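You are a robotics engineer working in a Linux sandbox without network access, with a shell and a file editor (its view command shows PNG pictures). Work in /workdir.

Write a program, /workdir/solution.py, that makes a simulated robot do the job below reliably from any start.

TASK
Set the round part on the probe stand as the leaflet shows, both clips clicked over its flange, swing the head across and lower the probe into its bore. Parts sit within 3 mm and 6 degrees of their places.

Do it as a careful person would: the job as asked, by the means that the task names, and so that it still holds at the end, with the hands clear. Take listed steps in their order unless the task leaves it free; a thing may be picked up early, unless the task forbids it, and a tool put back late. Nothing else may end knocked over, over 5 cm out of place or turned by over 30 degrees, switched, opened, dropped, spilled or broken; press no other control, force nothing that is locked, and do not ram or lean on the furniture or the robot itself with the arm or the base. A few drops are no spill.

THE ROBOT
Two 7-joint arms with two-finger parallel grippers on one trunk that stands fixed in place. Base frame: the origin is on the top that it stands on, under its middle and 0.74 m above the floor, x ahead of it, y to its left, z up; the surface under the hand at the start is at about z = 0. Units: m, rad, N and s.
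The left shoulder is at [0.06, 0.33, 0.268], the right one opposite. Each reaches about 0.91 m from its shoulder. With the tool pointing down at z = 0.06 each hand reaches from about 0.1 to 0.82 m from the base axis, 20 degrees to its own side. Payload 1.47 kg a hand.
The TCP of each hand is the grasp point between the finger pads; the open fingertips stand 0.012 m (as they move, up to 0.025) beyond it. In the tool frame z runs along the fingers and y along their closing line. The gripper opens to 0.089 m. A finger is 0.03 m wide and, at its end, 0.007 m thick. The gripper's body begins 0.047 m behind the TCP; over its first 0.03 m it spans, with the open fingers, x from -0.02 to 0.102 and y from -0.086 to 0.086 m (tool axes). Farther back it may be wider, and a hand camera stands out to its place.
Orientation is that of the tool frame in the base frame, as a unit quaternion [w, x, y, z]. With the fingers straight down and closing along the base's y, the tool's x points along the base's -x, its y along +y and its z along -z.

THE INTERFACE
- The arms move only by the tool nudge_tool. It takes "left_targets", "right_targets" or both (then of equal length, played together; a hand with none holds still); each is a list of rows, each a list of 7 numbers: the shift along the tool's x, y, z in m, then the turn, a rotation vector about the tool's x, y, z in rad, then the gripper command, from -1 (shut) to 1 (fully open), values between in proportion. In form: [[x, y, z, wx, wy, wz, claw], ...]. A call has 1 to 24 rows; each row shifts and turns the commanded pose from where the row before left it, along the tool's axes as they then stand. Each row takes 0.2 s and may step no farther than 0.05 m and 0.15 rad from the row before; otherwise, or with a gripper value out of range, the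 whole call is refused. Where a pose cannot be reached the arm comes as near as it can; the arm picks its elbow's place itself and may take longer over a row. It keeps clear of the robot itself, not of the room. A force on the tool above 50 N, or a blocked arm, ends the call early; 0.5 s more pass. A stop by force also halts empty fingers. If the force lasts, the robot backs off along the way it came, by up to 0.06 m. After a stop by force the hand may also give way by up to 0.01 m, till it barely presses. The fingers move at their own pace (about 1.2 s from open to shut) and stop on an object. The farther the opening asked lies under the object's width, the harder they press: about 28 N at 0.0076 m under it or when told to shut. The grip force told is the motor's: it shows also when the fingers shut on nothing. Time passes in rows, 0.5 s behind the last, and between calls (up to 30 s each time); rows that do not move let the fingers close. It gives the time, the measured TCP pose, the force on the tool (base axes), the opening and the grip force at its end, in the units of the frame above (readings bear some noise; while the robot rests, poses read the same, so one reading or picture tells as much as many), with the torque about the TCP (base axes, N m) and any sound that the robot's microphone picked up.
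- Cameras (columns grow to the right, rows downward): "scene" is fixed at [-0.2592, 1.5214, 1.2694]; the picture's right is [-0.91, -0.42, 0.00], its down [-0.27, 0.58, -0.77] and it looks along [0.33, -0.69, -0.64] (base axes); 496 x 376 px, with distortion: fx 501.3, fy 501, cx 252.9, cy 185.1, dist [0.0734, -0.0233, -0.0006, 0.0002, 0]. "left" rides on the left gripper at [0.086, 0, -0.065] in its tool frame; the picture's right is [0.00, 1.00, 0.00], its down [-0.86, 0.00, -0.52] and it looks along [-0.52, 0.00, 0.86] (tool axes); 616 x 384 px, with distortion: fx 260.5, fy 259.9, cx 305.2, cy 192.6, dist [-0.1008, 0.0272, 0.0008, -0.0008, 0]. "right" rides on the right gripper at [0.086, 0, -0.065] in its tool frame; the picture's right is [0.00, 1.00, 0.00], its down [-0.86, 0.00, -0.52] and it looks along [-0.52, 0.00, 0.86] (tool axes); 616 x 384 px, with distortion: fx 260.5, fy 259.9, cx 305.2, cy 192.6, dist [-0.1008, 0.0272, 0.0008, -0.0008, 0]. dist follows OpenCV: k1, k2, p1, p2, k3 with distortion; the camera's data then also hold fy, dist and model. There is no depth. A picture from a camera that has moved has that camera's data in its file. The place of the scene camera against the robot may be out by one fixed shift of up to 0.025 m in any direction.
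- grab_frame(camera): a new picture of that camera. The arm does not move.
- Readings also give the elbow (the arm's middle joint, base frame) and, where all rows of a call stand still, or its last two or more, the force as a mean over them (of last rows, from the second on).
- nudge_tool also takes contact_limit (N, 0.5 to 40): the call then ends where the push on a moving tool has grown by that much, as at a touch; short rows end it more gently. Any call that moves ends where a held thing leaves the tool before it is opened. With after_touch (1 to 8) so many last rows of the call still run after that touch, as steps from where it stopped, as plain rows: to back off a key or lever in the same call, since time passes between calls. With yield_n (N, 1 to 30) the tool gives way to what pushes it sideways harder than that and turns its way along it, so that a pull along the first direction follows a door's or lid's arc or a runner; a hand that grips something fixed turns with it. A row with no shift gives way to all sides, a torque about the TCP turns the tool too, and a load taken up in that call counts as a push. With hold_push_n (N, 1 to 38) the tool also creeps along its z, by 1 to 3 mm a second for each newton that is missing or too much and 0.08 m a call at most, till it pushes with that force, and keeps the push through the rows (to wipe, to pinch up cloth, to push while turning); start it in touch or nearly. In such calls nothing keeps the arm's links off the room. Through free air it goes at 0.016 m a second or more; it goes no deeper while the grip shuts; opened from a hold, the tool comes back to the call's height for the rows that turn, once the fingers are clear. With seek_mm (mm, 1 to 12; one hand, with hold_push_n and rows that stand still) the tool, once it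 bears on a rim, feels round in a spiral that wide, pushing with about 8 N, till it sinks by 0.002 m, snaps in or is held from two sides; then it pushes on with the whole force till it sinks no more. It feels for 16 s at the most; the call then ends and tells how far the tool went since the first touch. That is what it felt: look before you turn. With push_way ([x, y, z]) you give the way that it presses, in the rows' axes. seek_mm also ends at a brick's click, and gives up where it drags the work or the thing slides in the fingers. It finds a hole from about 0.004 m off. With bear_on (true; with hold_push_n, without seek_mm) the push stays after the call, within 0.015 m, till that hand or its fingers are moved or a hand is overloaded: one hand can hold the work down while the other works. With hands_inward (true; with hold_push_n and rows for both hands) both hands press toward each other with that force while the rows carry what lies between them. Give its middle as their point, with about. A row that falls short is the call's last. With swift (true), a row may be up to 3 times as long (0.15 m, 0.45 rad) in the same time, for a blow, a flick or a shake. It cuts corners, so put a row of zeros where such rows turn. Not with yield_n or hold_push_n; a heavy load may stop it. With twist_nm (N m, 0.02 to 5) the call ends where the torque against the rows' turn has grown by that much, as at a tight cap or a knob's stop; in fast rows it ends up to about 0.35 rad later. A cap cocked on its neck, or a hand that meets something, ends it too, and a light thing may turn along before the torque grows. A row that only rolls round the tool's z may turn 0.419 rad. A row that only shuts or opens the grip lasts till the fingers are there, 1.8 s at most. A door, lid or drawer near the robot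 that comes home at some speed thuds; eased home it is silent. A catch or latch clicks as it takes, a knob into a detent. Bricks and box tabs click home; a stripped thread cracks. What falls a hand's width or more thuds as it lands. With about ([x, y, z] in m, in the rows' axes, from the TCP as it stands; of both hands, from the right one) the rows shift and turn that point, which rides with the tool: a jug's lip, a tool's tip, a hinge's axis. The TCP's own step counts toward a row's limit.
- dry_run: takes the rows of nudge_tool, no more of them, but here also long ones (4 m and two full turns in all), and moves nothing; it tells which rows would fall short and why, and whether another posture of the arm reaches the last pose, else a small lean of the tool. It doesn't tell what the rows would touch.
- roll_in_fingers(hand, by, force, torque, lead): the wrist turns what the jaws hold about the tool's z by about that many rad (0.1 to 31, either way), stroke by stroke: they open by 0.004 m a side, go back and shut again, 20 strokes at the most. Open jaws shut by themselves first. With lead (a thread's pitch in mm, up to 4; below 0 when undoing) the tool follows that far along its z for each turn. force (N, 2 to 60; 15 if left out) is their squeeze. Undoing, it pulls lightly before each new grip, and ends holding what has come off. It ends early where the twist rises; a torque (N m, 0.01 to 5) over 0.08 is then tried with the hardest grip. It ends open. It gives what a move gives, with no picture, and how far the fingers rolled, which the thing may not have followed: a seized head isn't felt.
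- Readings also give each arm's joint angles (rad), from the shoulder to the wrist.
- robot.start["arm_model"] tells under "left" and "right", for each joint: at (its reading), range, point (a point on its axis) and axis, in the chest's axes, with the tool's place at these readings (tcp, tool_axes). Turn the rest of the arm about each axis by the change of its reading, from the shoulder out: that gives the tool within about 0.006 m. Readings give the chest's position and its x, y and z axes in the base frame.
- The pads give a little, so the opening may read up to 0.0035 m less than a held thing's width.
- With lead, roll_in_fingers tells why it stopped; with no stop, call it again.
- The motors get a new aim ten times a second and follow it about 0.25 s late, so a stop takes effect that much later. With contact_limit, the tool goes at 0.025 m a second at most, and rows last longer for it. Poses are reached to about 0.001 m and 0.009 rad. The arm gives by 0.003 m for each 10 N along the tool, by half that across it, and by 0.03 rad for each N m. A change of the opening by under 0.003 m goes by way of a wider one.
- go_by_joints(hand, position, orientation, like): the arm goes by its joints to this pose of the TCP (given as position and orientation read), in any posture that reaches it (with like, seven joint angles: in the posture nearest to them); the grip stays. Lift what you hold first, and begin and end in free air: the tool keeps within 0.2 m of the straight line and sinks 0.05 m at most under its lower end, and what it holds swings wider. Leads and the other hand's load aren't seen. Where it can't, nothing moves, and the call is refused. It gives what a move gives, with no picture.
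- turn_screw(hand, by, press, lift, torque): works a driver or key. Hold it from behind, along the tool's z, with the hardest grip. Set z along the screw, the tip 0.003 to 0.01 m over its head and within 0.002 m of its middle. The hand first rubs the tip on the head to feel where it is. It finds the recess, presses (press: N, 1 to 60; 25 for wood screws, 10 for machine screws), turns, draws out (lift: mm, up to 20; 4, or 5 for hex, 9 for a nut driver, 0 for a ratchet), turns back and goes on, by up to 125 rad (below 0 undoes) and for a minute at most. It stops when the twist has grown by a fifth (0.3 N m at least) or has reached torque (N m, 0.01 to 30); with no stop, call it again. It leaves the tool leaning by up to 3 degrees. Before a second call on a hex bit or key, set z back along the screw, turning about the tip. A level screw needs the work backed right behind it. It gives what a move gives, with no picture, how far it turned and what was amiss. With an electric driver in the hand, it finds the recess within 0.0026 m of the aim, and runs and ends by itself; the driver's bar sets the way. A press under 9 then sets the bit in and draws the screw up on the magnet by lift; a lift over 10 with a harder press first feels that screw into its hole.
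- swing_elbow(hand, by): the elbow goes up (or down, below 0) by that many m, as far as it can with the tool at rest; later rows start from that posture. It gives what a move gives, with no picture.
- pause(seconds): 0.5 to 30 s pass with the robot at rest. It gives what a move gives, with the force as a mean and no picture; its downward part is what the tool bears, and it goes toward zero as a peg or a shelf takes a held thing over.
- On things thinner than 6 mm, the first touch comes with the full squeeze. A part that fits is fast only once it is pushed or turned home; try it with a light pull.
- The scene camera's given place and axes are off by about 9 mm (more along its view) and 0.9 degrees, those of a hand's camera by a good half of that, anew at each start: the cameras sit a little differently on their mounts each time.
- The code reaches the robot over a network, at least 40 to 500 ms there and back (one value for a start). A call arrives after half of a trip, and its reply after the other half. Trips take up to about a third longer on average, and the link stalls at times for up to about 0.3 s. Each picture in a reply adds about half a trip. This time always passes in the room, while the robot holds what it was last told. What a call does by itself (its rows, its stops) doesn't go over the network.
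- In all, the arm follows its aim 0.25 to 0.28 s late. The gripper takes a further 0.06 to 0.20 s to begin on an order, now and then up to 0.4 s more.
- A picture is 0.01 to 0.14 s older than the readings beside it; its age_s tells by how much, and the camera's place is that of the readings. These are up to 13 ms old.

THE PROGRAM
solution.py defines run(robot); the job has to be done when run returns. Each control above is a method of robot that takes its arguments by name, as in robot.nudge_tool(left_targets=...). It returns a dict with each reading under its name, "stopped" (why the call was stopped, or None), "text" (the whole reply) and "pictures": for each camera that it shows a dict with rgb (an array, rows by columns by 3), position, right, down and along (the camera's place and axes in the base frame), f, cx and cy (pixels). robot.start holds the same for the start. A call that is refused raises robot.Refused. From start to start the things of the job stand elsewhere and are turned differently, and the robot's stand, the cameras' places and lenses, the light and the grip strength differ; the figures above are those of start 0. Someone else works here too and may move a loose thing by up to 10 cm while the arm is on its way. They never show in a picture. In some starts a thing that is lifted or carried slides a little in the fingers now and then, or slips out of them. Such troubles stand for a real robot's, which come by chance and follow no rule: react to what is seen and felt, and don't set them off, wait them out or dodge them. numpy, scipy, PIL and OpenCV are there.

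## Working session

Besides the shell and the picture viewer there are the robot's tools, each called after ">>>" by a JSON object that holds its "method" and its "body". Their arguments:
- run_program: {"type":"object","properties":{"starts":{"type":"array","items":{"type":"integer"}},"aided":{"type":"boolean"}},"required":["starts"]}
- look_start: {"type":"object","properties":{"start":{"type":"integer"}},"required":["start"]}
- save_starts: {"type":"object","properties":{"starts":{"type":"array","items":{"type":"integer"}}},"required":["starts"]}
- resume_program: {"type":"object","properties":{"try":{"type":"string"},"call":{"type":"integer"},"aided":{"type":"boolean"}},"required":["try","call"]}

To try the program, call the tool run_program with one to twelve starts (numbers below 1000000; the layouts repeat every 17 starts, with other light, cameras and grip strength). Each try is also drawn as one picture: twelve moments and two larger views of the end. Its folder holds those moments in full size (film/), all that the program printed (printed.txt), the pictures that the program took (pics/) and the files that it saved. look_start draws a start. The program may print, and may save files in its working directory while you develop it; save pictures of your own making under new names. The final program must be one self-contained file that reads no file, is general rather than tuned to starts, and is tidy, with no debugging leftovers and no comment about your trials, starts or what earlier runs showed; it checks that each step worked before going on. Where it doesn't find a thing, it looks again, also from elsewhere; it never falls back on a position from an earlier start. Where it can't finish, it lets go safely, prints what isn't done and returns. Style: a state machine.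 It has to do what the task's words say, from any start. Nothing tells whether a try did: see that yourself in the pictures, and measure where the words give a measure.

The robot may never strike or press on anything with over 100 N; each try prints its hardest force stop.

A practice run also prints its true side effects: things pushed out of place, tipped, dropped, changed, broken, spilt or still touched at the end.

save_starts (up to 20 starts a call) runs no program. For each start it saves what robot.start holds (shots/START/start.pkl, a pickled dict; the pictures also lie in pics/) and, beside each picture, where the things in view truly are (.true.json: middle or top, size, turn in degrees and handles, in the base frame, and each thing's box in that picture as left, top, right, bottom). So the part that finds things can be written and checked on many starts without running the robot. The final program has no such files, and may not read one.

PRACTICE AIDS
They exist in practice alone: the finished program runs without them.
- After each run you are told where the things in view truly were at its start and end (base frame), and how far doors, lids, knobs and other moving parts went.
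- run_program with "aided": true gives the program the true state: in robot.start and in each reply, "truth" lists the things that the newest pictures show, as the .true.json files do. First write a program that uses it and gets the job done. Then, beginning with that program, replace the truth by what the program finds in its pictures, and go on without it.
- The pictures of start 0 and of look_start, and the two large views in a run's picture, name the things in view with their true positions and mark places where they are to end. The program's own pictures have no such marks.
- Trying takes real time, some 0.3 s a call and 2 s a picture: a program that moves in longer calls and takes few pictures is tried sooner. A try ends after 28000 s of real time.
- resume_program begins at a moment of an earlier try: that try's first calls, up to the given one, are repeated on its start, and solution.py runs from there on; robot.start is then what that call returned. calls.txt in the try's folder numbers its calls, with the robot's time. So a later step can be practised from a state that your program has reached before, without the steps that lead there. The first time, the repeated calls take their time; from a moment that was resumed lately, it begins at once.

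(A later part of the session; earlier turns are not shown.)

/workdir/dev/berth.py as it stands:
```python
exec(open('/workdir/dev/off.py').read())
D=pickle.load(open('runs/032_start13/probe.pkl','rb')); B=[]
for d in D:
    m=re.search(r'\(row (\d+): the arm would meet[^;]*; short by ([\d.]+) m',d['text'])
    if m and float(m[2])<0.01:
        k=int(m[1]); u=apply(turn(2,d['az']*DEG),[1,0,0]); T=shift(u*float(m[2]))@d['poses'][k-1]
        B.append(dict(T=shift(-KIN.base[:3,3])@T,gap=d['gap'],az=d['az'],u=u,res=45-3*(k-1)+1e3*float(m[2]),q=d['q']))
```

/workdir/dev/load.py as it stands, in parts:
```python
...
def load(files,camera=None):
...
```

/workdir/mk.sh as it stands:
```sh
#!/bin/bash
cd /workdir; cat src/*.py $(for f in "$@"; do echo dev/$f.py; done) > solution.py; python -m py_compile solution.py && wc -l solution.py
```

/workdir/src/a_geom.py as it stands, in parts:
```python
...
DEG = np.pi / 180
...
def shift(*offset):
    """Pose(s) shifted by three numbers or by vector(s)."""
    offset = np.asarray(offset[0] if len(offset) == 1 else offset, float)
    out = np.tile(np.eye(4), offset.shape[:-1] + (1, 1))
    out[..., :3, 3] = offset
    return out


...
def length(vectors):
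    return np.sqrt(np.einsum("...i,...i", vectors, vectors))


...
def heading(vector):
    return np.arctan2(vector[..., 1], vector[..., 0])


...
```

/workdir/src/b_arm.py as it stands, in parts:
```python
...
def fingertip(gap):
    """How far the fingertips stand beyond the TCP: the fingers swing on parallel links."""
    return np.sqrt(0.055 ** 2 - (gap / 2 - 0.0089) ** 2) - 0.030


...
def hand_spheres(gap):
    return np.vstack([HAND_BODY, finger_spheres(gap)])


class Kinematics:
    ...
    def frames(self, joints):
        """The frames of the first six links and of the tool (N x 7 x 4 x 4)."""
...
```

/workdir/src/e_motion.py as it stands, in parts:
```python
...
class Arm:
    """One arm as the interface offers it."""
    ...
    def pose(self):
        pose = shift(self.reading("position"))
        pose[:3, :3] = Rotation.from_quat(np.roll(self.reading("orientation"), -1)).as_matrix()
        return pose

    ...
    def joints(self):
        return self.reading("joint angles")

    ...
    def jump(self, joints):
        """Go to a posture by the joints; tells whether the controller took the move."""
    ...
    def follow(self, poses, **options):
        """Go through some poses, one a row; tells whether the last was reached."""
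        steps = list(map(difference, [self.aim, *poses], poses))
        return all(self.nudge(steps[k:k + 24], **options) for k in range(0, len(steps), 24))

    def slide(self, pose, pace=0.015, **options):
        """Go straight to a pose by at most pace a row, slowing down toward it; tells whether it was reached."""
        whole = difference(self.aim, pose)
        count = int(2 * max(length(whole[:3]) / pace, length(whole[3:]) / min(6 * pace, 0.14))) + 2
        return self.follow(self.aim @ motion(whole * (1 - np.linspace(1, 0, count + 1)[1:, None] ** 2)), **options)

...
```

```bash
cd /workdir && export OMP_NUM_THREADS=1; cat > /tmp/a.py <<'E'
exec(open('/workdir/dev/berth.py').read())
from scipy.optimize import least_squares
T=np.array([b['T'] for b in B]); G=np.array([b['gap'] for b in B]); AZ=np.array([b['az'] for b in B])
NP=13
def parts(p,full=False):
    S=p[NP:].reshape(-1,4); out=[]; W=[]
    for i,s in enumerate(S):
        for sg in (1,-1):
            c=np.tile(s[:3]*[1,sg,1],(len(T),1))
            if i<3: c[:,1]+=sg*G*500*(1 if i<2 else .7); c[:,2]+=fingertip(G)*1e3
            w=(T[:,:3,:3]@c[...,None])[...,0]+T[:,:3,3]*1e3; W.append(w)
            out.append(length(w[:,:2])-(50+np.interp(w[:,2],[0,40,80,120,160,220],p[:6])+np.interp(heading(w)/DEG,[-90,-60,-30,0,30,60,90],p[6:13]))-s[3])
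    return (np.array(out),np.array(W)) if full else np.array(out).reshape(len(S),2,-1).min(1)
p0=np.array([0]*NP+[ 12,3,-3,20, -12,3,-3,20, 0,26,-58,35, 0,24,-85,55, -45,0,-95,40, 92,0,-78,45, 0,0,-160,65, 0,0,-230,60],float)
best=None; rng=np.random.default_rng(0)
for it in range(10):
    r=least_squares(lambda p:np.r_[parts(p).min(0),0.05*(p-p0)],p0+rng.normal(size=len(p0))*5*(it>0),loss='soft_l1',f_scale=2)
    if best is None or r.cost<best.cost: best=r
p=best.x; P=parts(p); e=P.min(0); print(best.cost,p[:6].round(1),p[6:13].round(1)); print(np.c_[p[NP:].reshape(-1,4).round(),np.bincount(P.argmin(0),minlength=8)])
print(np.percentile(e,[0,5,25,50,75,95,100]))
for az in sorted(set(AZ)): print(az,np.percentile(e[AZ==az],[0,10,50,90,100]).round(1))
E
python /tmp/a.py
```

```text
383.5393894367435 [-12.9   8.4   9.7  -5.   -5.4 -11.2] [ -8.   -5.6   0.7   7.    1.5  -1.5 -11.2]
[[  18.    5.   -7.   24.   40.]
 [ -17.    5.   -6.   24.   79.]
 [   1.   36.  -69.   37.   47.]
 [ -11.   62.  -78.   39.   12.]
 [ -58.   15.  -83.   25.   29.]
 [  95.    1.  -82.   41.   18.]
 [  -0.    0. -160.   65.    0.]
 [ -11.    9. -219.   68.    8.]]
[-8.31  -3.309 -1.261  0.011  1.172  3.94  11.616]
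-85 [-6.5 -3.4 -0.2  4.4  7.7]
-55 [-8.3 -4.1  0.3  2.8  3.6]
-20 [-3.6 -2.5 -0.1  3.9  4.4]
20 [-2.7 -1.7  0.1  1.8 11.6]
50 [-3.1 -1.9 -0.   1.   1.7]
75 [-2.9 -1.7  0.   2.9  5.2]
```

```bash
cd /workdir && export OMP_NUM_THREADS=1; cat > /tmp/a.py <<'E'
exec(open('/workdir/dev/berth.py').read())
from scipy.optimize import least_squares
T=np.array([b['T'] for b in B]); G=np.array([b['gap'] for b in B]); AZ=np.array([b['az'] for b in B])
NP=9
def parts(p,full=False):
    S=p[NP:].reshape(-1,4); out=[]; Q=p[:8].reshape(2,4)
    for i,s in enumerate(S):
        for sg in (1,-1):
            c=np.tile(s[:3]*[1,sg,1],(len(T),1))
            if i<3: c[:,1]+=sg*G*500*(1 if i<2 else .7); c[:,2]+=fingertip(G)*1e3
            w=(T[:,:3,:3]@c[...,None])[...,0]+T[:,:3,3]*1e3
            out.append(np.vstack([(length(w[:,None]-Q[:,:3])-Q[:,3]).T,length(w[:,:2])-p[8]])-s[3])
    out=np.array(out).reshape(len(S),2,3,-1).min(1)
    return out if full else out.min(1)
p0=np.array([10,0,55,60, 0,0,130,50, 42]+[ 12,3,-3,20, -12,3,-3,20, 0,26,-58,35, 0,54,-85,40, -50,0,-85,30, 92,0,-78,45, 0,0,-160,65, 0,0,-230,65],float)
best=None; rng=np.random.default_rng(0)
for it in range(14):
    r=least_squares(lambda p:np.r_[parts(p).min(0),0.05*(p-p0)],p0+rng.normal(size=len(p0))*5*(it>0),loss='soft_l1',f_scale=2)
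    if best is None or r.cost<best.cost: best=r
p=best.x; P=parts(p); e=P.min(0); print(best.cost,p[:9].round(1),np.bincount(parts(p,1).min(0).argmin(0))); print(np.c_[p[NP:].reshape(-1,4).round(),np.bincount(P.argmin(0),minlength=8)])
print(np.percentile(e,[0,5,25,50,75,95,100]))
for az in sorted(set(AZ)): print(az,np.percentile(e[AZ==az],[0,10,50,90,100]).round(1))
E
python /tmp/a.py
```

```text
260.86522345990954 [ 17.2   0.4  58.4  46.5   9.9   3.1 132.9  40.3  42.4] [144  45  44]
[[  13.    4.   -8.   30.   39.]
 [ -11.    4.   -6.   30.   83.]
 [  -0.   44.  -76.   39.   44.]
 [ -29.   67.  -54.   16.   10.]
 [ -50.  -12.  -86.   30.   30.]
 [  85.    7.  -68.   37.   19.]
 [   0.    0. -160.   65.    0.]
 [ -33.   -7. -190.   47.    8.]]
[-5.675 -2.395 -0.839 -0.049  0.88   2.766 12.929]
-85 [-5.7 -1.5  0.1  3.9  5.6]
-55 [-5.3 -1.7 -0.2  1.3  7.5]
-20 [-4.5 -2.  -0.3  2.4  2.7]
20 [-2.2 -1.3 -0.1  1.7 12.9]
50 [-3.2 -2.2 -0.   1.2  2.1]
75 [-3.2 -1.5 -0.   1.1  3.6]
```

```bash
cd /workdir && export OMP_NUM_THREADS=1; cat > /tmp/a.py <<'E'
exec(open('/workdir/dev/berth.py').read())
from scipy.optimize import least_squares
T=np.array([b['T'] for b in B]); G=np.array([b['gap'] for b in B]); AZ=np.array([b['az'] for b in B])
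H=np.array([hand_spheres(g) for g in G])*1e3; W=(T[:,None,:3,:3]@H[...,:3,None])[...,0]+T[:,None,:3,3]*1e3
h=H[0]; 
grp=np.r_[[0]*10,[1]*3,[2]*2,[3]*2,4,5,5, ([6]*2+[7]*2+[8]*6)*2]; print(len(grp),len(h))
names='front mid wrist bump cam bracket k1 k2 pad'.split()
def parts(p,groups):
    Q=np.array([[p[0],0,p[1],p[2]],[p[3],0,p[4],p[5]]])
    d=np.minimum((length(W[:,:,None]-Q[:,:3])-Q[:,3]).min(-1),length(W[...,:2])-p[6])
    return d-H[...,3]-p[7:][groups]
for groups in (grp,np.array([0,0,0,0,0,0,0,1,1])[grp],np.array([0,0,0,0,0,0,1,1,2])[grp],np.array([0,0,0,0,0,0,0,1,0])[grp],grp*0):
    n=groups.max()+1; p0=np.r_[17,58,56,10,133,50,52,[12]*n].astype(float); best=None; rng=np.random.default_rng(0)
    for it in range(8):
        r=least_squares(lambda p:np.r_[parts(p,groups).min(1),0.05*(p-p0)],p0+rng.normal(size=len(p0))*4*(it>0),loss='soft_l1',f_scale=2)
        if best is None or r.cost<best.cost: best=r
    p=best.x; P=parts(p,groups); e=P.min(1); print(round(best.cost),p.round(1),np.bincount(grp[P.argmin(1)]),np.percentile(e,[0,5,25,50,75,95,100]).round(1))
E
python /tmp/a.py
```

```text
40 40
400 [ 17.3  54.9  55.5   7.  141.   54.8  52.3  15.5  12.   22.6   7.7   5.3  12.   12.   12.4  13.2] [ 17   0  11  27  17   0   0  34 127] [-8.5 -3.4 -1.3 -0.1  1.3  3.5 14.1]
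449 [ 17.1  55.   52.8   5.9 136.7  55.4  49.4   7.7  15.9] [  0   0   0  37  19   0   0  51 126] [-6.2 -3.7 -1.4 -0.1  1.4  4.  17.5]
451 [ 17.1  55.9  53.3   5.9 136.5  56.1  50.    6.9  14.9  15.6] [  0   0   0  37  19   0   4  50 123] [-6.4 -3.5 -1.4 -0.1  1.4  4.1 17.7]
492 [ 17.4  55.6  56.4   7.8 136.9  49.4  52.4  12.2  12. ] [  5   0   0  38  21   0   4  45 120] [-11.   -3.8  -1.4   0.    1.3   4.6  15.9]
492 [ 17.4  55.4  56.4   7.8 136.9  49.4  52.4  12.2] [  5   0   0  38  21   0   4  45 120] [-11.   -3.8  -1.4   0.1   1.3   4.6  16. ]
```

```bash
cd /workdir && W=330 ./lg 029_start34 213 400 | grep -v PIC | cut -c1-330 | head -40; tail -5 runs/029_start34/printed.txt | cut -c1-300
```

```text
214 t378.2 go -> [ 97.9 552.4 168.2] F [-0.8, 0.2, 0.5] gap 88.8 0.1 [ 1.6 0.8 -1.5 3. -0.5 1.2 2.6]
215 t381.3 go -> [ 26.4 499.1 91.4] F [0.6, 0.4, -0.7] gap 88.8 0.2 [-0.4 0.7 -1.5 2.5 0.6 1.7 2.7]
# centring pin q0.88 mid [ 80.6 406.3 18.5] tilt 0.0 axis 58 x 153/0
# STATE plan call 216
# plan centring pin 3 [239. 493.] 4.5 lean 30 30 width 12.0 lift [-0. 0. 45.] at [ 7.5 -0. 41.6]
# STATE pick call 216
217 t386.4 nudge1 [0. 0. 0.] c-0.55 -> [ 26.7 499.2 91.2] F [0.5, 0.3, -0.4] gap 19.9 0.1
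218 t390.1 go -> [123.7 453.7 171.5] F [0.3, -0.3, 0.1] gap 19.9 0.1 [-0.3 -0.8 -0.6 2.8 -0.3 1.7 0.3]
218 go REFUSED it found no way there; nothing moved [-0.38 -0.89 -0.78 3.04 -0.54 1.47 0.3 ]
219 t394.5 nudge12 [ 0.4 0.3 100. ] c-0.55 {lim10} -> [ 95.2 426.4 99.5] F [0.0, 0.2, 0.1] gap 19.9 0.1 left hand out of reach, approached as far as the arm can: row 11 (row 11: the arm would meet the robot's body; short by 0.009 m and 0.0 rad)
# SETBACK the arm is held up on its route
# STATE recover call 219
# STATE choose call 219
# STATE inspect call 219
219 go REFUSED it found no way there; nothing moved [-0.12 -0.39 -0.93 2.75 -0.19 1.54 1.1 ]
219 go REFUSED it found no way there; nothing moved [-0.25 -0.62 -0.82 2.87 -0.33 1.51 0.69]
220 t398.1 nudge12 [-11.5 10.4 -6.1] c-0.55 {lim10} -> [ 95.2 426.5 99.6] F [0.6, -0.4, 0.0] gap 19.9 0.0
220 go REFUSED it found no way there; nothing moved [-0.12 -0.39 -0.93 2.75 -0.19 1.54 1.1 ]
220 go REFUSED it found no way there; nothing moved [-0.25 -0.62 -0.82 2.87 -0.33 1.51 0.69]
220 nudge_tool REFUSED row 1 steps farther than a row can; nothing moved 0
    return self._answer()
           ~~~~~~~~~~~~^^
Refused: row 1 steps farther than a row can; nothing moved
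```

```bash
cd /workdir && cat > dev/x.py <<'E'

def run(robot):
    robot.start['arm_model']=pickle.load(open('/workdir/shots/0/start.pkl','rb'))['arm_model']
    arm=Arm(robot,'left'); arm.opening=0.02; K=arm.kinematics
    def show(tag): print(tag,(arm.pose[:3,3]*1e3).round(1),arm.joints.round(2),[l for l in arm.reply['text'].split('\n') if not re.match(r't:|right|chest|left_|left joints',l)])
    show('start'); print(arm.pose.round(2))
    stop=np.array([-0.25,-0.62,-0.82,2.87,-0.33,1.51,0.69])
    poses=K.frames(np.linspace(arm.joints,stop,25))[:,6][2::2]; print((poses[::3,:3,3]*1e3).round(1))
    print(arm.follow(poses,contact_limit=10)); show('leg'); print(arm.pose.round(2))
    arm.aim=arm.pose
    print(arm.slide(arm.pose@shift(0,0,-0.04),contact_limit=10)); show('back'); print((arm.aim[:3,3]*1e3).round(1))
    print(arm.jump(np.array([-0.12,-0.39,-0.93,2.75,-0.19,1.54,1.1]))); show('jump')
E
./mk.sh hook x
```

```text
2010 solution.py
```

>>> {"method": "resume_program", "body": {"try": "029_start34", "call": 219}}

```text
start 34: the program ran to its end; ended at 400 s after 3 calls; force stops 0; side effects: none; picture: runs/033_start34/film.png
truly, at the start (base frame, m): glass insert middle [0.332, 0.675, 0.007], turned 53.0 degrees; round part middle [0.126, 0.548, 0.012], turned -125.0 degrees; centring pin middle [0.351, 0.215, 0.019], turned -169.0 degrees; centring pin middle [0.081, 0.405, 0.019], turned -157.0 degrees; centring pin middle [0.16, 0.37, 0.006], turned -149.0 degrees; stage clip middle [0.198, 0.33, 0.007], turned -29.0 degrees; stage clip middle [0.348, 0.356, 0.007], turned -23.0 degrees; leaflet middle [0.623, -0.115, 0.133], turned -90.0 degrees; blue mandrel middle [0.058, 0.75, 0.025], turned 90.0 degrees;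 blue mandrel middle [0.112, 0.75, 0.025], turned 90.0 degrees; blue mandrel middle [0.058, 0.804, 0.025], turned 90.0 degrees; datum ball middle [0.166, 0.75, 0.031], turned 90.0 degrees; blue mandrel middle [0.112, 0.804, 0.025], turned 90.0 degrees; datum ball middle [0.166, 0.804, 0.031], turned 90.0 degrees; carrying knob middle [-0.01, 0.818, 0.02], turned 90.0 degrees; mandrel holder middle [0.139, 0.777, 0.01], turned -90.0 degrees
truly, at the end (base frame, m): glass insert middle [0.264, 0.518, 0.042], turned -22.0 degrees; round part middle [0.126, 0.548, 0.012], turned -125.0 degrees; centring pin middle [0.299, 0.518, 0.047], turned 97.0 degrees; centring pin middle [0.081, 0.405, 0.019], turned -157.0 degrees; centring pin middle [0.239, 0.543, 0.047], turned 54.0 degrees; stage clip middle [0.198, 0.33, 0.007], turned -29.0 degrees; stage clip middle [0.348, 0.356, 0.007], turned -23.0 degrees; pin holder middle [0.269, 0.34, 0.01], turned -90.0 degrees; swivel column middle [0.386, 0.518, 0.118], turned to 0.0 degrees (shut 0.0, open 90.0); small probe head middle [0.37, 0.6, 0.2], slid to 0.0 (shut 0.0, open 0.05); blue mandrel middle [0.112, 0.75, 0.025], turned 90.0 degrees; datum ball middle [0.166, 0.75, 0.031], turned 90.0 degrees; blue mandrel middle [0.058, 0.75, 0.025], turned 90.0 degrees; mandrel holder middle [0.139, 0.777, 0.01], turned -90.0 degrees; blue mandrel middle [0.112, 0.804, 0.025], turned 90.0 degrees; datum ball middle [0.166, 0.804, 0.031], turned 90.0 degrees
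truly, parts that move: small probe head slides from 0 (shut) to 50 (open) mm: 0 at the start, 0 to 0 on the way, 0 at the end; swivel column turns from 0 (shut) to 90 (open) degrees: 0 at the start, 0 to 0 on the way, 0 at the end
start [ 95.  426.1 100. ] [-0.39 -0.85 -0.72  2.98 -0.48  1.48  0.28] ["left hand out of reach, approached as far as the arm can: row 11 (row 11: the arm would meet the robot's body; short by 0.009 m and 0.0 rad)"]
[[ 0.57  0.75 -0.34  0.1 ]
 [ 0.65 -0.67 -0.37  0.43]
 [-0.5  -0.01 -0.86  0.1 ]
 [ 0.    0.    0.    1.  ]]
[[ 95.3 424.6 100.2]
 [ 97.  420.6 102.6]
 [ 98.9 417.3 105.2]
 [101.1 414.8 107.7]]
True
leg [ 95.  426.1 100.1] [-0.39 -0.85 -0.72  2.98 -0.48  1.48  0.28] []
[[ 0.57  0.75 -0.34  0.1 ]
 [ 0.65 -0.67 -0.37  0.43]
 [-0.5  -0.01 -0.86  0.1 ]
 [ 0.    0.    0.    1.  ]]
True
back [108.5 440.8 133.5] [-0.34 -0.84 -0.67  2.88 -0.4   1.57  0.28] []
[108.7 440.9 134.6]
False
jump [108.5 440.8 133.5] [-0.34 -0.84 -0.67  2.88 -0.4   1.57  0.28] []
```

```bash
cd /workdir && grep -n "STATE plan\|^# plan\|SETBACK\|^# check" runs/029_start42/log.txt | tail -24 | cut -c1-150; 
```

```text
283:# STATE plan call 210
284:# plan centring pin 2 [239. 643.] 3.8 lean 10 80 width 12.0 lift [-0. -0. 45.] at [-23.7   0.   27.1]
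316:# check centring pin 2 0.65 [ 0.7  0.6 -0.3  0.3 -0.5  0. ]
327:# STATE plan call 242
328:# plan centring pin 3 [239. 593.] 1.4 lean 0 0 width 12.0 lift [-0.  0. 45.] at [-9.   0.  41.4]
359:# check centring pin 3 0.61 [ 0.5  0.5  0.  -0.1  0.1 -0. ]
373:# STATE plan call 276
374:# plan the round part [264. 618.] 1.4 lean 0 0 width 36.6 lift [-0.  0. 45.] at [ 0.   0.  37.2]
409:# check the round part 0.63 [-0.   0.2  0.  -0.9 -1.5 -0. ]
429:# STATE plan call 318
430:# plan the left clip [264. 668.] 3.5 lean 1 90 width 16.0 lift [ 0. -0. 45.] at [-52.5  -0.   19. ]
467:# check the left clip 0.53 [-0.6 -0.1 -1.  -1.3 -0.6 -0.5]
492:# STATE plan call 367
493:# plan the holder [239. 394.] 4.8 lean 7 80 width 16.0 lift [ 0.  0. 45.] at [-51.9   0.   29. ]
531:# STATE plan call 397
532:# plan the right clip [264. 568.] 2.1 lean 20 20 width 16.0 lift [-0. -4. 45.] at [13.9 -0.  49.6]
571:# SETBACK the right clip does not sit as it should
572:# check the right clip 0.58 [ 0.8  1.3 -1.2  0.8 -0.3  8.3]
584:# STATE plan call 436
585:# plan the right clip [264. 568.] 1.5 lean 7 0 width 16.0 lift [ 0. -0. 45.] at [ 0.   0.  62.5]
606:# SETBACK the clip does not go into its hole
631:# STATE plan call 469
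632:# plan the right clip [264. 568.] 1.5 lean 11 10 width 16.0 lift [ 1.  0. 45.] at [ 7.   0.  60.4]
666:# check the right clip 0.55 [ 0.5  0.3 -0.8  1.3 -0.7  0.2]
```

```bash
cd /workdir && W=200 ./lg 029_start39 | grep '^#' | grep -v "STATE\|# load\|# height" | cut -c1-170 | tail -48
```

```text
# SETBACK no clip is to be seen
# SETBACK no clip is to be seen
# cam [ 2. 5. 0.3 -4.5 1.8 -0.1] stand [264.1 318.1 0. ]
# holder q0.67 mid [269.4 139.7 10. ] tilt 0.0 axis 0 x -0/0
# glass insert q0.72 mid [264.1 318.1 42. ] tilt 0.0 axis 0 x -0/0
# centring pin q0.77 mid [299.7 318. 46.5] tilt 0.0 axis 0 x -0/0
# centring pin q0.72 mid [238.9 343.3 46.5] tilt 0.0 axis 0 x -0/0
# centring pin q0.75 mid [238.9 292.9 46.5] tilt 0.0 axis 0 x -0/0
# round part q0.89 mid [264.1 318.1 61. ] tilt 0.0 axis 0 x -0/0
# clip q0.61 mid [264.1 358.6 52. ] tilt 0.0 axis 0 x -90/0
# clip q0.26 mid [330.5 342.1 18. ] tilt 115.6 axis -112 x 160/3
# holder q0.67 mid [269.4 139.9 10. ] tilt 0.0 axis 0 x 0/0
# SETBACK the clip is not where it was
# cam [ 2. 5. 0.3 -4.5 1.8 -0.1] stand [264.1 318.1 0. ]
# holder q0.67 mid [269.4 139.9 10. ] tilt 0.0 axis 0 x 0/0
# glass insert q0.72 mid [264.1 318.1 42. ] tilt 0.0 axis 0 x -0/0
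# centring pin q0.77 mid [299.7 318. 46.5] tilt 0.0 axis 0 x -0/0
# centring pin q0.72 mid [238.9 343.3 46.5] tilt 0.0 axis 0 x -0/0
# centring pin q0.75 mid [238.9 292.9 46.5] tilt 0.0 axis 0 x -0/0
# round part q0.89 mid [264.1 318.1 61. ] tilt 0.0 axis 0 x -0/0
# clip q0.61 mid [264.1 358.6 52. ] tilt 0.0 axis 0 x -90/0
# clip q0.32 mid [297.8 385.8 24.4] tilt 111.0 axis 174 x -142/62
# holder q0.67 mid [269.3 139.7 10. ] tilt 0.0 axis 0 x -0/0
# SETBACK the clip is not where it was
# SETBACK no clip is to be seen
# SETBACK no clip is to be seen
# cam [ 2. 5. 0.3 -4.5 1.8 -0.1] stand [264.1 318.1 0. ]
# holder q0.67 mid [269.3 139.7 10. ] tilt 0.0 axis 0 x -0/0
# glass insert q0.72 mid [264.1 318.1 42. ] tilt 0.0 axis 0 x -0/0
# centring pin q0.77 mid [299.7 318. 46.5] tilt 0.0 axis 0 x -0/0
# centring pin q0.72 mid [238.9 343.3 46.5] tilt 0.0 axis 0 x -0/0
# centring pin q0.75 mid [238.9 292.9 46.5] tilt 0.0 axis 0 x -0/0
# round part q0.89 mid [264.1 318.1 61. ] tilt 0.0 axis 0 x -0/0
# clip q0.61 mid [264.1 358.6 52. ] tilt 0.0 axis 0 x -90/0
# clip q0.30 mid [335.5 334.8 26.7] tilt 140.6 axis -143 x 152/19
# holder q0.67 mid [269.2 140.1 10. ] tilt 0.0 axis 0 x -0/0
# SETBACK the clip is not where it was
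# cam [ 2. 5. 0.3 -4.5 1.8 -0.1] stand [264.1 318.1 0. ]
# holder q0.67 mid [269.2 140.1 10. ] tilt 0.0 axis 0 x -0/0
# glass insert q0.72 mid [264.1 318.1 42. ] tilt 0.0 axis 0 x -0/0
# centring pin q0.77 mid [299.7 318. 46.5] tilt 0.0 axis 0 x -0/0
# centring pin q0.72 mid [238.9 343.3 46.5] tilt 0.0 axis 0 x -0/0
# centring pin q0.75 mid [238.9 292.9 46.5] tilt 0.0 axis 0 x -0/0
# round part q0.89 mid [264.1 318.1 61. ] tilt 0.0 axis 0 x -0/0
# clip q0.61 mid [264.1 358.6 52. ] tilt 0.0 axis 0 x -90/0
# clip q0.32 mid [401.7 320.6 94.2] tilt 103.4 axis 172 x -116/51
# holder q0.67 mid [269.3 139.4 10. ] tilt 0.0 axis 0 x -0/0
# SETBACK the clip is not where it was
```

```bash
cd /workdir && W=200 ./lg 029_start42 397 480 | grep -v "PIC\| go ->" | cut -c1-220 | head -70
```

```text
# clip q0.57 mid [249.2 395.6 31.8] tilt 5.8 axis -105 x -3/1
# STATE plan call 397
# plan the right clip [264. 568.] 2.1 lean 20 20 width 16.0 lift [-0. -4. 45.] at [13.9 -0. 49.6]
# STATE pick call 397
398 t746.9 nudge1 [0. 0. 0.] c-0.46 -> [242.4 396.4 121.2] F [-0.3, -0.5, 0.9] gap 24.0 0.0 
401 t752.1 nudge10 [14.5 -0. 42.6] c-0.46 {lim4.0} -> [242.7 392.6 59. ] F [0.6, 0.0, 0.4] gap 24.0 0.1 
402 t753.8 nudge1 [0. 0. 0.] c-1.00 -> [242.5 391.9 58.8] F [0.8, -3.8, 0.4] gap 15.8 27.7 
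# load [-0.3 -0.1 -0.2] [-0. -0.8 -0. ]
404 t757.1 nudge7 [-14.5 -0. -42.6] c-1.00 {lim13.0} -> [243.3 388.6 103.4] F [0.2, 0.5, 0.2] gap 15.7 27.9 
# STATE put call 404
# load [ 1.2 -0.1 3.1] [ 0. -0.6 -0. ]
408 t762.2 nudge2 [-1.4 0.1 -2.9] c-1.00 {lim4.0} -> [264.4 571.6 127.3] F [-0.2, -0.4, -1.4] gap 15.7 28.4 
409 t764.3 nudge5 [ 9.3 0. 26.4] c-1.00 {lim4.0} -> [263.6 570.9 99.1] F [0.3, -0.8, 0.2] gap 15.7 27.3 
410 t766.0 nudge11 [ 7. 0.3 18.2] c-1.00 {lim4.0} -> [264.8 570.9 92. ] F [-1.0, 0.4, 0.0] gap 15.7 28.2 stopped in row 5 touch
411 t768.4 nudge8 [0. 0. 0.] c-1.00 {'hold_push_n': 6.0, } -> [264.5 570.8 91.6] F [-1.4, -1.6, 5.2] gap 15.7 27.9 
412 t772.5 nudge8 [0. 0. 0.] c-1.00 {'hold_push_n': 8.0, , 'seek_mm': 5} -> [263.9 569. 81.1] F [0.0, 0.4, -0.2] gap 15.7 27.9 went: [-0.0008, -0.0017, -0.0102] heard: snap K
# height 9.4 -> -1.6 lim 4.0 off [-0. -2.4]
413 t773.8 nudge1 [0. 0. 0.] c-0.50 -> [263.8 569. 81.1] F [1.4, -0.3, -0.5] gap 22.3 0.0 
414 t776.8 nudge8 [-14.7 0. -44.1] c-0.50 {lim13.0} -> [263.5 569.2 127.7] F [-0.3, -0.6, -0.2] gap 22.3 0.1 
# STATE check call 414
416 t780.1 nudge1 [0. 0. 0.] c1.00 -> [260.2 555.8 139.7] F [-0.4, -0.2, 0.6] gap 89.0 0.0 
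# SETBACK the right clip does not sit as it should
# check the right clip 0.58 [ 0.8 1.3 -1.2 0.8 -0.3 8.3]
# STATE recover call 429
# STATE choose call 429
# STATE inspect call 429
# clip q0.53 mid [261. 578.2 51.2] tilt 7.4 axis -0 x 94/1
# STATE plan call 436
# plan the right clip [264. 568.] 1.5 lean 7 0 width 16.0 lift [ 0. -0. 45.] at [ 0. 0. 62.5]
# STATE pick call 436
437 t816.4 nudge1 [0. 0. 0.] c-0.46 -> [260.4 556.7 138.4] F [-0.1, 0.4, -0.2] gap 24.5 0.0 
440 t823.4 nudge10 [-5.7 0. 44.6] c-0.46 {lim4.0} -> [266.3 568.7 89.6] F [-0.2, 0.2, 0.1] gap 24.5 0.1 
441 t825.0 nudge1 [0. 0. 0.] c-1.00 -> [266.4 568.3 89.7] F [0.5, -2.7, 0.3] gap 15.9 27.6 
# load [-0.2 -0.1 -0.3] [-0. -0.2 0. ]
443 t828.4 nudge7 [ 5.7 0. -44.6] c-1.00 {lim13.0} -> [266.7 568.2 134.7] F [0.4, 0.2, -1.0] gap 15.9 27.9 heard: pop 
# STATE put call 443
# load [-0. -0.1 0.2] [-0. -0. 0.]
447 t832.4 nudge2 [0. 0. 0.] c-1.00 {lim4.0} -> [264.1 568. 135.8] F [0.4, 0.6, 0.0] gap 15.9 28.0 
448 t834.5 nudge5 [ 0. 0. 28.] c-1.00 {lim4.0} -> [263.6 568.3 108.1] F [-0.1, 0.4, -0.8] gap 15.9 28.1 
449 t836.1 nudge11 [-0. -0. 19.5] c-1.00 {lim4.0} -> [263.9 568.5 101.3] F [0.2, -0.1, 1.5] gap 15.9 27.3 stopped in row 4 touch
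450 t838.5 nudge8 [0. 0. 0.] c-1.00 {'hold_push_n': 6.0, } -> [264.6 568.2 101.3] F [-1.3, 0.9, 4.2] gap 15.9 27.5 
451 t855.5 nudge8 [0. 0. 0.] c-1.00 {'hold_push_n': 8.0, , 'seek_mm': 5} -> [270.3 567.8 99.2] F [0.6, 2.2, 6.9] gap 15.7 27.9 went: [0.0056, -0.0005, -0.0023] 
# height 10.4 -> 8.3 lim 4.0 off [ 6.7 -0.5]
# SETBACK the clip does not go into its hole
# STATE recover call 451
452 t858.0 nudge6 [ -0.1 0.3 -36.7] c-1.00 {lim13.0} -> [268.4 565.4 131.2] F [0.8, -0.9, -0.2] gap 15.7 27.6 
# load [ 0. 0. -0.5] [ 0. 0.4 -0. ]
456 t861.9 nudge2 [0. 0. 0.] c-1.00 {lim4.0} -> [266.2 568.3 134.7] F [-0.4, -0.7, 0.6] gap 15.7 27.6 
457 t864.0 nudge5 [-3.6 0. 27.8] c-1.00 {lim4.0} -> [266.4 568.8 106.3] F [0.5, -0.5, -0.3] gap 15.7 28.5 
458 t865.7 nudge11 [-2.5 -0.3 19.3] c-1.00 {lim4.0} -> [266.5 568.8 97.7] F [-0.1, -0.5, 0.0] gap 15.7 27.8 stopped in row 5 touch
459 t868.1 nudge8 [0. 0. 0.] c-1.00 {'hold_push_n': 6.0, } -> [266.8 568.4 97. ] F [0.1, -2.2, 3.5] gap 15.7 27.7 
460 t870.3 nudge8 [0. 0. 0.] c-1.00 {'hold_push_n': 8.0, , 'seek_mm': 5} -> [266.4 568.2 87.1] F [0.4, -0.6, 0.5] gap 15.7 28.0 went: [0.0001, 0.0, -0.0007] heard: snap K
# height 8.0 -> -2.6 lim 2.0 off [ 0. -0.5]
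461 t871.5 nudge1 [0. 0. 0.] c-0.50 -> [266.4 568.1 87. ] F [0.1, 0.3, -0.7] gap 21.6 0.1 
462 t874.5 nudge8 [ 6.1 -0.2 -47.2] c-0.50 {lim13.0} -> [267. 567.8 134.6] F [-0.1, -0.2, 0.7] gap 21.6 0.1 
# STATE choose call 462
# STATE inspect call 462
464 t878.0 nudge1 [0. 0. 0.] c1.00 -> [276.3 573.6 139.5] F [0.6, 1.2, -0.2] gap 88.9 0.1 
# clip q0.55 mid [260.9 577.2 51. ] tilt 1.6 axis -2 x 106/0
# STATE plan call 469
# plan the right clip [264. 568.] 1.5 lean 11 10 width 16.0 lift [ 1. 0. 45.] at [ 7. 0. 60.4]
# STATE pick call 469
470 t892.1 nudge1 [0. 0. 0.] c-0.46 -> [258.2 555.6 138.6] F [-0.1, -1.3, -0.3] gap 24.0 0.1 
474 t900.2 nudge10 [ 8.2 -0. 44.2] c-0.46 {lim4.0} -> [265.6 564.8 87.3] F [-0.2, 0.1, -0.2] gap 24.0 0.0 
475 t901.8 nudge1 [0. 0. 0.] c-1.00 -> [265.5 564.7 87.4] F [-1.0, -0.8, -0.1] gap 16.0 27.8 
# load [ 0. -0. -0.5] [0. 0.3 0. ]
477 t905.1 nudge7 [ -8.2 -0. -44.2] c-1.00 {lim13.0} -> [267.4 564.9 132.4] F [-0.3, 0.0, -0.5] gap 16.0 28.1 heard: pop 
# STATE put call 477
# load [-0. -0. -0.] [ 0. -0.1 -0. ]
```

```bash
cd /workdir && W=230 ./lg 029_start39 285 400 | grep -v "PIC\|#    \|# [a-z ]* q0" | grep -v "go -> [^]]*\] F [^]]*\] gap 88" | cut -c1-230 | head -70
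```

```text
285 t572.6 nudge10 [-34.2 -0. 29.3] c-0.46 {lim4.0} -> [340. 66.6 30. ] F [0.2, -0.1, -0.1] gap 23.5 0.0
286 t574.0 nudge1 [0. 0. 0.] c-1.00 -> [340. 66.6 30. ] F [0.8, -1.0, 0.1] gap 15.5 27.9
# load [-1.6 0.1 1. ] [ 0. -0.7 0. ]
288 t577.6 nudge7 [ 34.2 -0. -29.3] c-1.00 {lim13.0} -> [341.6 62.8 75.1] F [0.3, 0.0, -0.7] gap 15.5 28.2
# STATE put call 288
289 t581.1 go -> [270.7 67.7 139.5] F [0.1, 0.2, -0.3] gap 15.5 28.2 [ 1.2 -0. 0. 2.4 -0.6 1.3 0.4]
290 t583.1 go -> [231.1 73.4 105.1] F [0.7, 1.3, -0.6] gap 15.5 27.5 [ 1.2 0.1 0. 2.4 -0.4 1.3 -0.4]
# load [ 0. 0. -0.] [-0. 0. -0.]
292 t585.0 nudge2 [-0. -0. -0.] c-1.00 {lim4.0} -> [231.1 73.3 105.3] F [-0.4, 0.6, -1.2] gap 15.5 28.0
293 t587.3 nudge5 [18. -0. 21.4] c-1.00 {lim4.0} -> [230.7 73.9 77.1] F [0.2, 0.3, -0.9] gap 15.5 27.7
294 t588.9 nudge11 [12.5 -0.5 15. ] c-1.00 {lim4.0} -> [230.6 74. 71.8] F [-0.7, -0.3, -0.7] gap 15.5 27.8 stopped in row 4 touch
295 t591.4 nudge8 [0. 0. 0.] c-1.00 {'hold_push_n': 6.0, } -> [230.7 73.6 61.2] F [-0.1, -1.1, -0.1] gap 15.5 28.0
# height 10.9 -> 0.3 lim 2.0 off [-0.5 -0.2]
296 t592.6 nudge1 [0. 0. 0.] c-0.50 -> [230.7 73.6 61.2] F [0.3, -0.5, 0.0] gap 21.7 0.1
297 t595.7 nudge7 [-28.8 0.1 -34.2] c-0.50 {lim13.0} -> [231.3 73.3 106.4] F [0.4, 0.3, -0.1] gap 21.7 0.1
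# STATE inspect call 297
298 t597.4 go -> [237. 107.4 119.1] F [0.3, -0.2, 0.0] gap 21.7 0.1 [ 1. -0.4 -0.1 2.7 -0.1 0.9 -0.3]
299 t599.5 nudge1 [0. 0. 0.] c1.00 -> [237.2 107. 119.9] F [-1.2, -0.3, 0.7] gap 88.7 0.1
# STATE plan call 304
# plan the left clip [264. 368.] 2.0 lean 2 0 width 16.0 lift [ 0. 1. 45.] at [ 0. -0. 61.]
# STATE pick call 304
305 t614.5 nudge1 [0. 0. 0.] c-0.46 -> [251.4 81.9 119.3] F [-1.2, 0.1, 0.1] gap 24.0 0.1
306 t618.0 go -> [239.1 95.9 112.5] F [-0.1, 0.4, 0.5] gap 24.0 0.0 [ 0.8 -0.4 0.1 2.8 0.1 0.7 0.6]
308 t622.0 nudge10 [-0.9 -0. 45. ] c-0.46 {lim4.0} -> [238.9 94.3 68.2] F [-0.3, -0.1, -0.9] gap 24.0 0.1
309 t623.4 nudge1 [0. 0. 0.] c-1.00 -> [238.9 94.2 68.3] F [-0.5, 0.0, 1.0] gap 16.2 28.1
# load [-0.3 0.2 0.5] [-0. 0.7 0. ]
311 t627.0 nudge7 [ 0.9 -0. -45. ] c-1.00 {lim13.0} -> [239. 95. 113.4] F [0.4, -0.1, 0.3] gap 16.2 27.8
# STATE put call 311
311 go REFUSED it found no way there; nothing moved [ 0.93 -0.56 -0.26 2.47 1.43 -0.43 1.36]
312 t630.0 go -> [400. 14.2 311.5] F [0.4, 0.3, -0.3] gap 0.0 21.8 heard: thud stopped (left hand): the held thing left the tool; the commanded pose is now the measured one [ 0.8 -0.5 -0. 2.6 0.8 0.2 1. ]
# SETBACK the arm stopped on its way (stopped (left hand): the held thing left the tool; the commanded pose is now the measured one)
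# STATE recover call 312
# STATE search call 312
313 t633.0 go -> [427.4 -59.8 184.1] F [0.1, -0.7, -0.1] gap 0.0 22.5 [ 0.9 0.3 -0.1 1.7 -0.1 1.2 -0.7]
314 t635.3 nudge1 [0. 0. 0.] c1.00 -> [427.3 -59.7 183.8] F [0.2, -0.2, 0.9] gap 88.3 0.0
# cam [ 2. 5. 0.3 -4.5 1.8 -0.1] stand [264.1 318.1 0. ]
# STATE choose call 319
# STATE inspect_holder call 319
# STATE inspect call 325
# STATE plan call 333
# plan the holder [240. 140.] 4.5 lean 9 80 width 16.0 lift [-0. -0. 45.] at [-51.9 0. 29. ]
# STATE pick call 333
334 t679.4 nudge1 [0. 0. 0.] c-0.46 -> [168.1 166.9 97.6] F [0.1, -0.8, 0.3] gap 23.5 0.1
335 t681.0 go -> [192. 164.1 90.6] F [0.1, -1.0, 0.3] gap 23.5 0.0 [ 0.6 -0.6 0.2 3. 0.3 0.9 0.4]
336 t682.3 go -> [194.7 151.1 73.3] F [-0.1, 0.2, 1.2] gap 23.5 0.1 [ 0.7 -0.5 0.2 3. 0.2 0.8 0.2]
338 t686.0 nudge10 [ 6.9 -0. 44.5] c-0.46 {lim4.0} -> [194.2 151.2 28.7] F [0.6, -0.7, -0.1] gap 23.5 0.1
339 t687.5 nudge1 [0. 0. 0.] c-1.00 -> [194.2 151.2 28.7] F [0.0, 0.4, 0.3] gap 16.0 27.9
# load [0.1 0.1 0.7] [-0. 1. -0.]
341 t691.2 nudge7 [ -6.9 0. -44.5] c-1.00 {lim13.0} -> [194.3 150.8 73.5] F [-0.4, 0.2, -0.5] gap 16.0 28.1
# STATE put call 341
342 t692.9 go -> [209.6 122.7 157.9] F [0.5, 0.3, -0.6] gap 16.0 27.6 [ 0.7 -0.6 0.2 2.7 0.2 1.1 0.3]
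342 go REFUSED it found no way there; nothing moved [ 1.72 0.64 -0.49 1.98 -0.29 1.86 2.7 ]
343 t695.9 go -> [192.9 127.1 125.8] F [-0.2, 0.0, 0.3] gap 15.1 0.4 heard: thud [ 1.1 0. -0.1 2.4 -0.1 1.5 1.5]
344 t697.1 go -> [193.1 127.3 125.9] F [0.0, -0.1, -0.1] gap 0.0 22.8 stopped (left hand): the held thing left the tool; the commanded pose is now the measured one [ 1.1 0. -0.1 2.4 -0.1 1.5 1.5] POSTURE [ 1.7 0.6 -0.5 2. -0.3 1.9
# SETBACK the arm stopped on its way (stopped (left hand): the held thing left the tool; the commanded pose is now the measured one)
# STATE recover call 344
# STATE search call 344
345 t699.8 go -> [203.8 8.6 127. ] F [0.3, 0.1, -1.1] gap 0.0 22.4 [ 1.9 0.8 -1. 1.8 0.4 1.9 2.8]
346 t702.0 nudge1 [0. 0. 0.] c1.00 -> [203.8 9. 126.9] F [0.3, -0.5, 0.1] gap 89.1 0.1
348 t705.7 go -> [124.7 94.5 382. ] F [-0.2, 0.4, -0.1] gap 89.1 0.0 [ 2.5 -0.6 -0.8 1.9 -0.3 2.1 2. ]
349 t707.6 go -> [ 39.2 144.4 437.3] F [-0.3, 0.1, 0.6] gap 89.1 0.0 [ 2.6 -0.7 -0.1 2.1 -0.6 2.2 1.9]
350 t709.8 go -> [ 8.2 159.5 126.9] F [-0.4, 0.1, 0.0] gap 89.1 0.0 [ 2.6 -0.4 0.1 2.9 -0.5 1.4 2.7]
352 t712.5 go -> [ 55.5 155.4 379. ] F [0.0, 0.6, 0.3] gap 89.1 0.0 [ 2. -0.7 0.2 2.3 -0.4 2. 1.9]
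353 t714.5 go -> [138. 155. 362.7] F [-0.7, -0.4, 0.0] gap 89.1 0.1 [ 1.2 -0.7 -0. 2.2 -0. 1.9 1.4]
354 t716.4 go -> [198.1 160.6 172.6] F [0.2, 0.3, -0.6] gap 89.1 0.0 [ 0.7 -0.8 -0.1 2.8 0.3 1.2 1. ]
# cam [ 2. 5. 0.3 -4.5 1.8 -0.1] stand [264.1 318.1 0. ]
# STATE choose call 355
# STATE inspect_holder call 355
356 t721.3 go -> [274. 141.1 142. ] F [0.0, -0.6, 0.7] gap 89.1 0.0 [ 0.7 -0.4 -0.1 2.7 0.1 1. 0.8]
358 t724.9 go -> [268.1 135.4 142.2] F [0.2, -0.1, -0.4] gap 89.1 0.2 [ 1. -0.5 -0.2 2.7 -0.2 1. -0.8]
```

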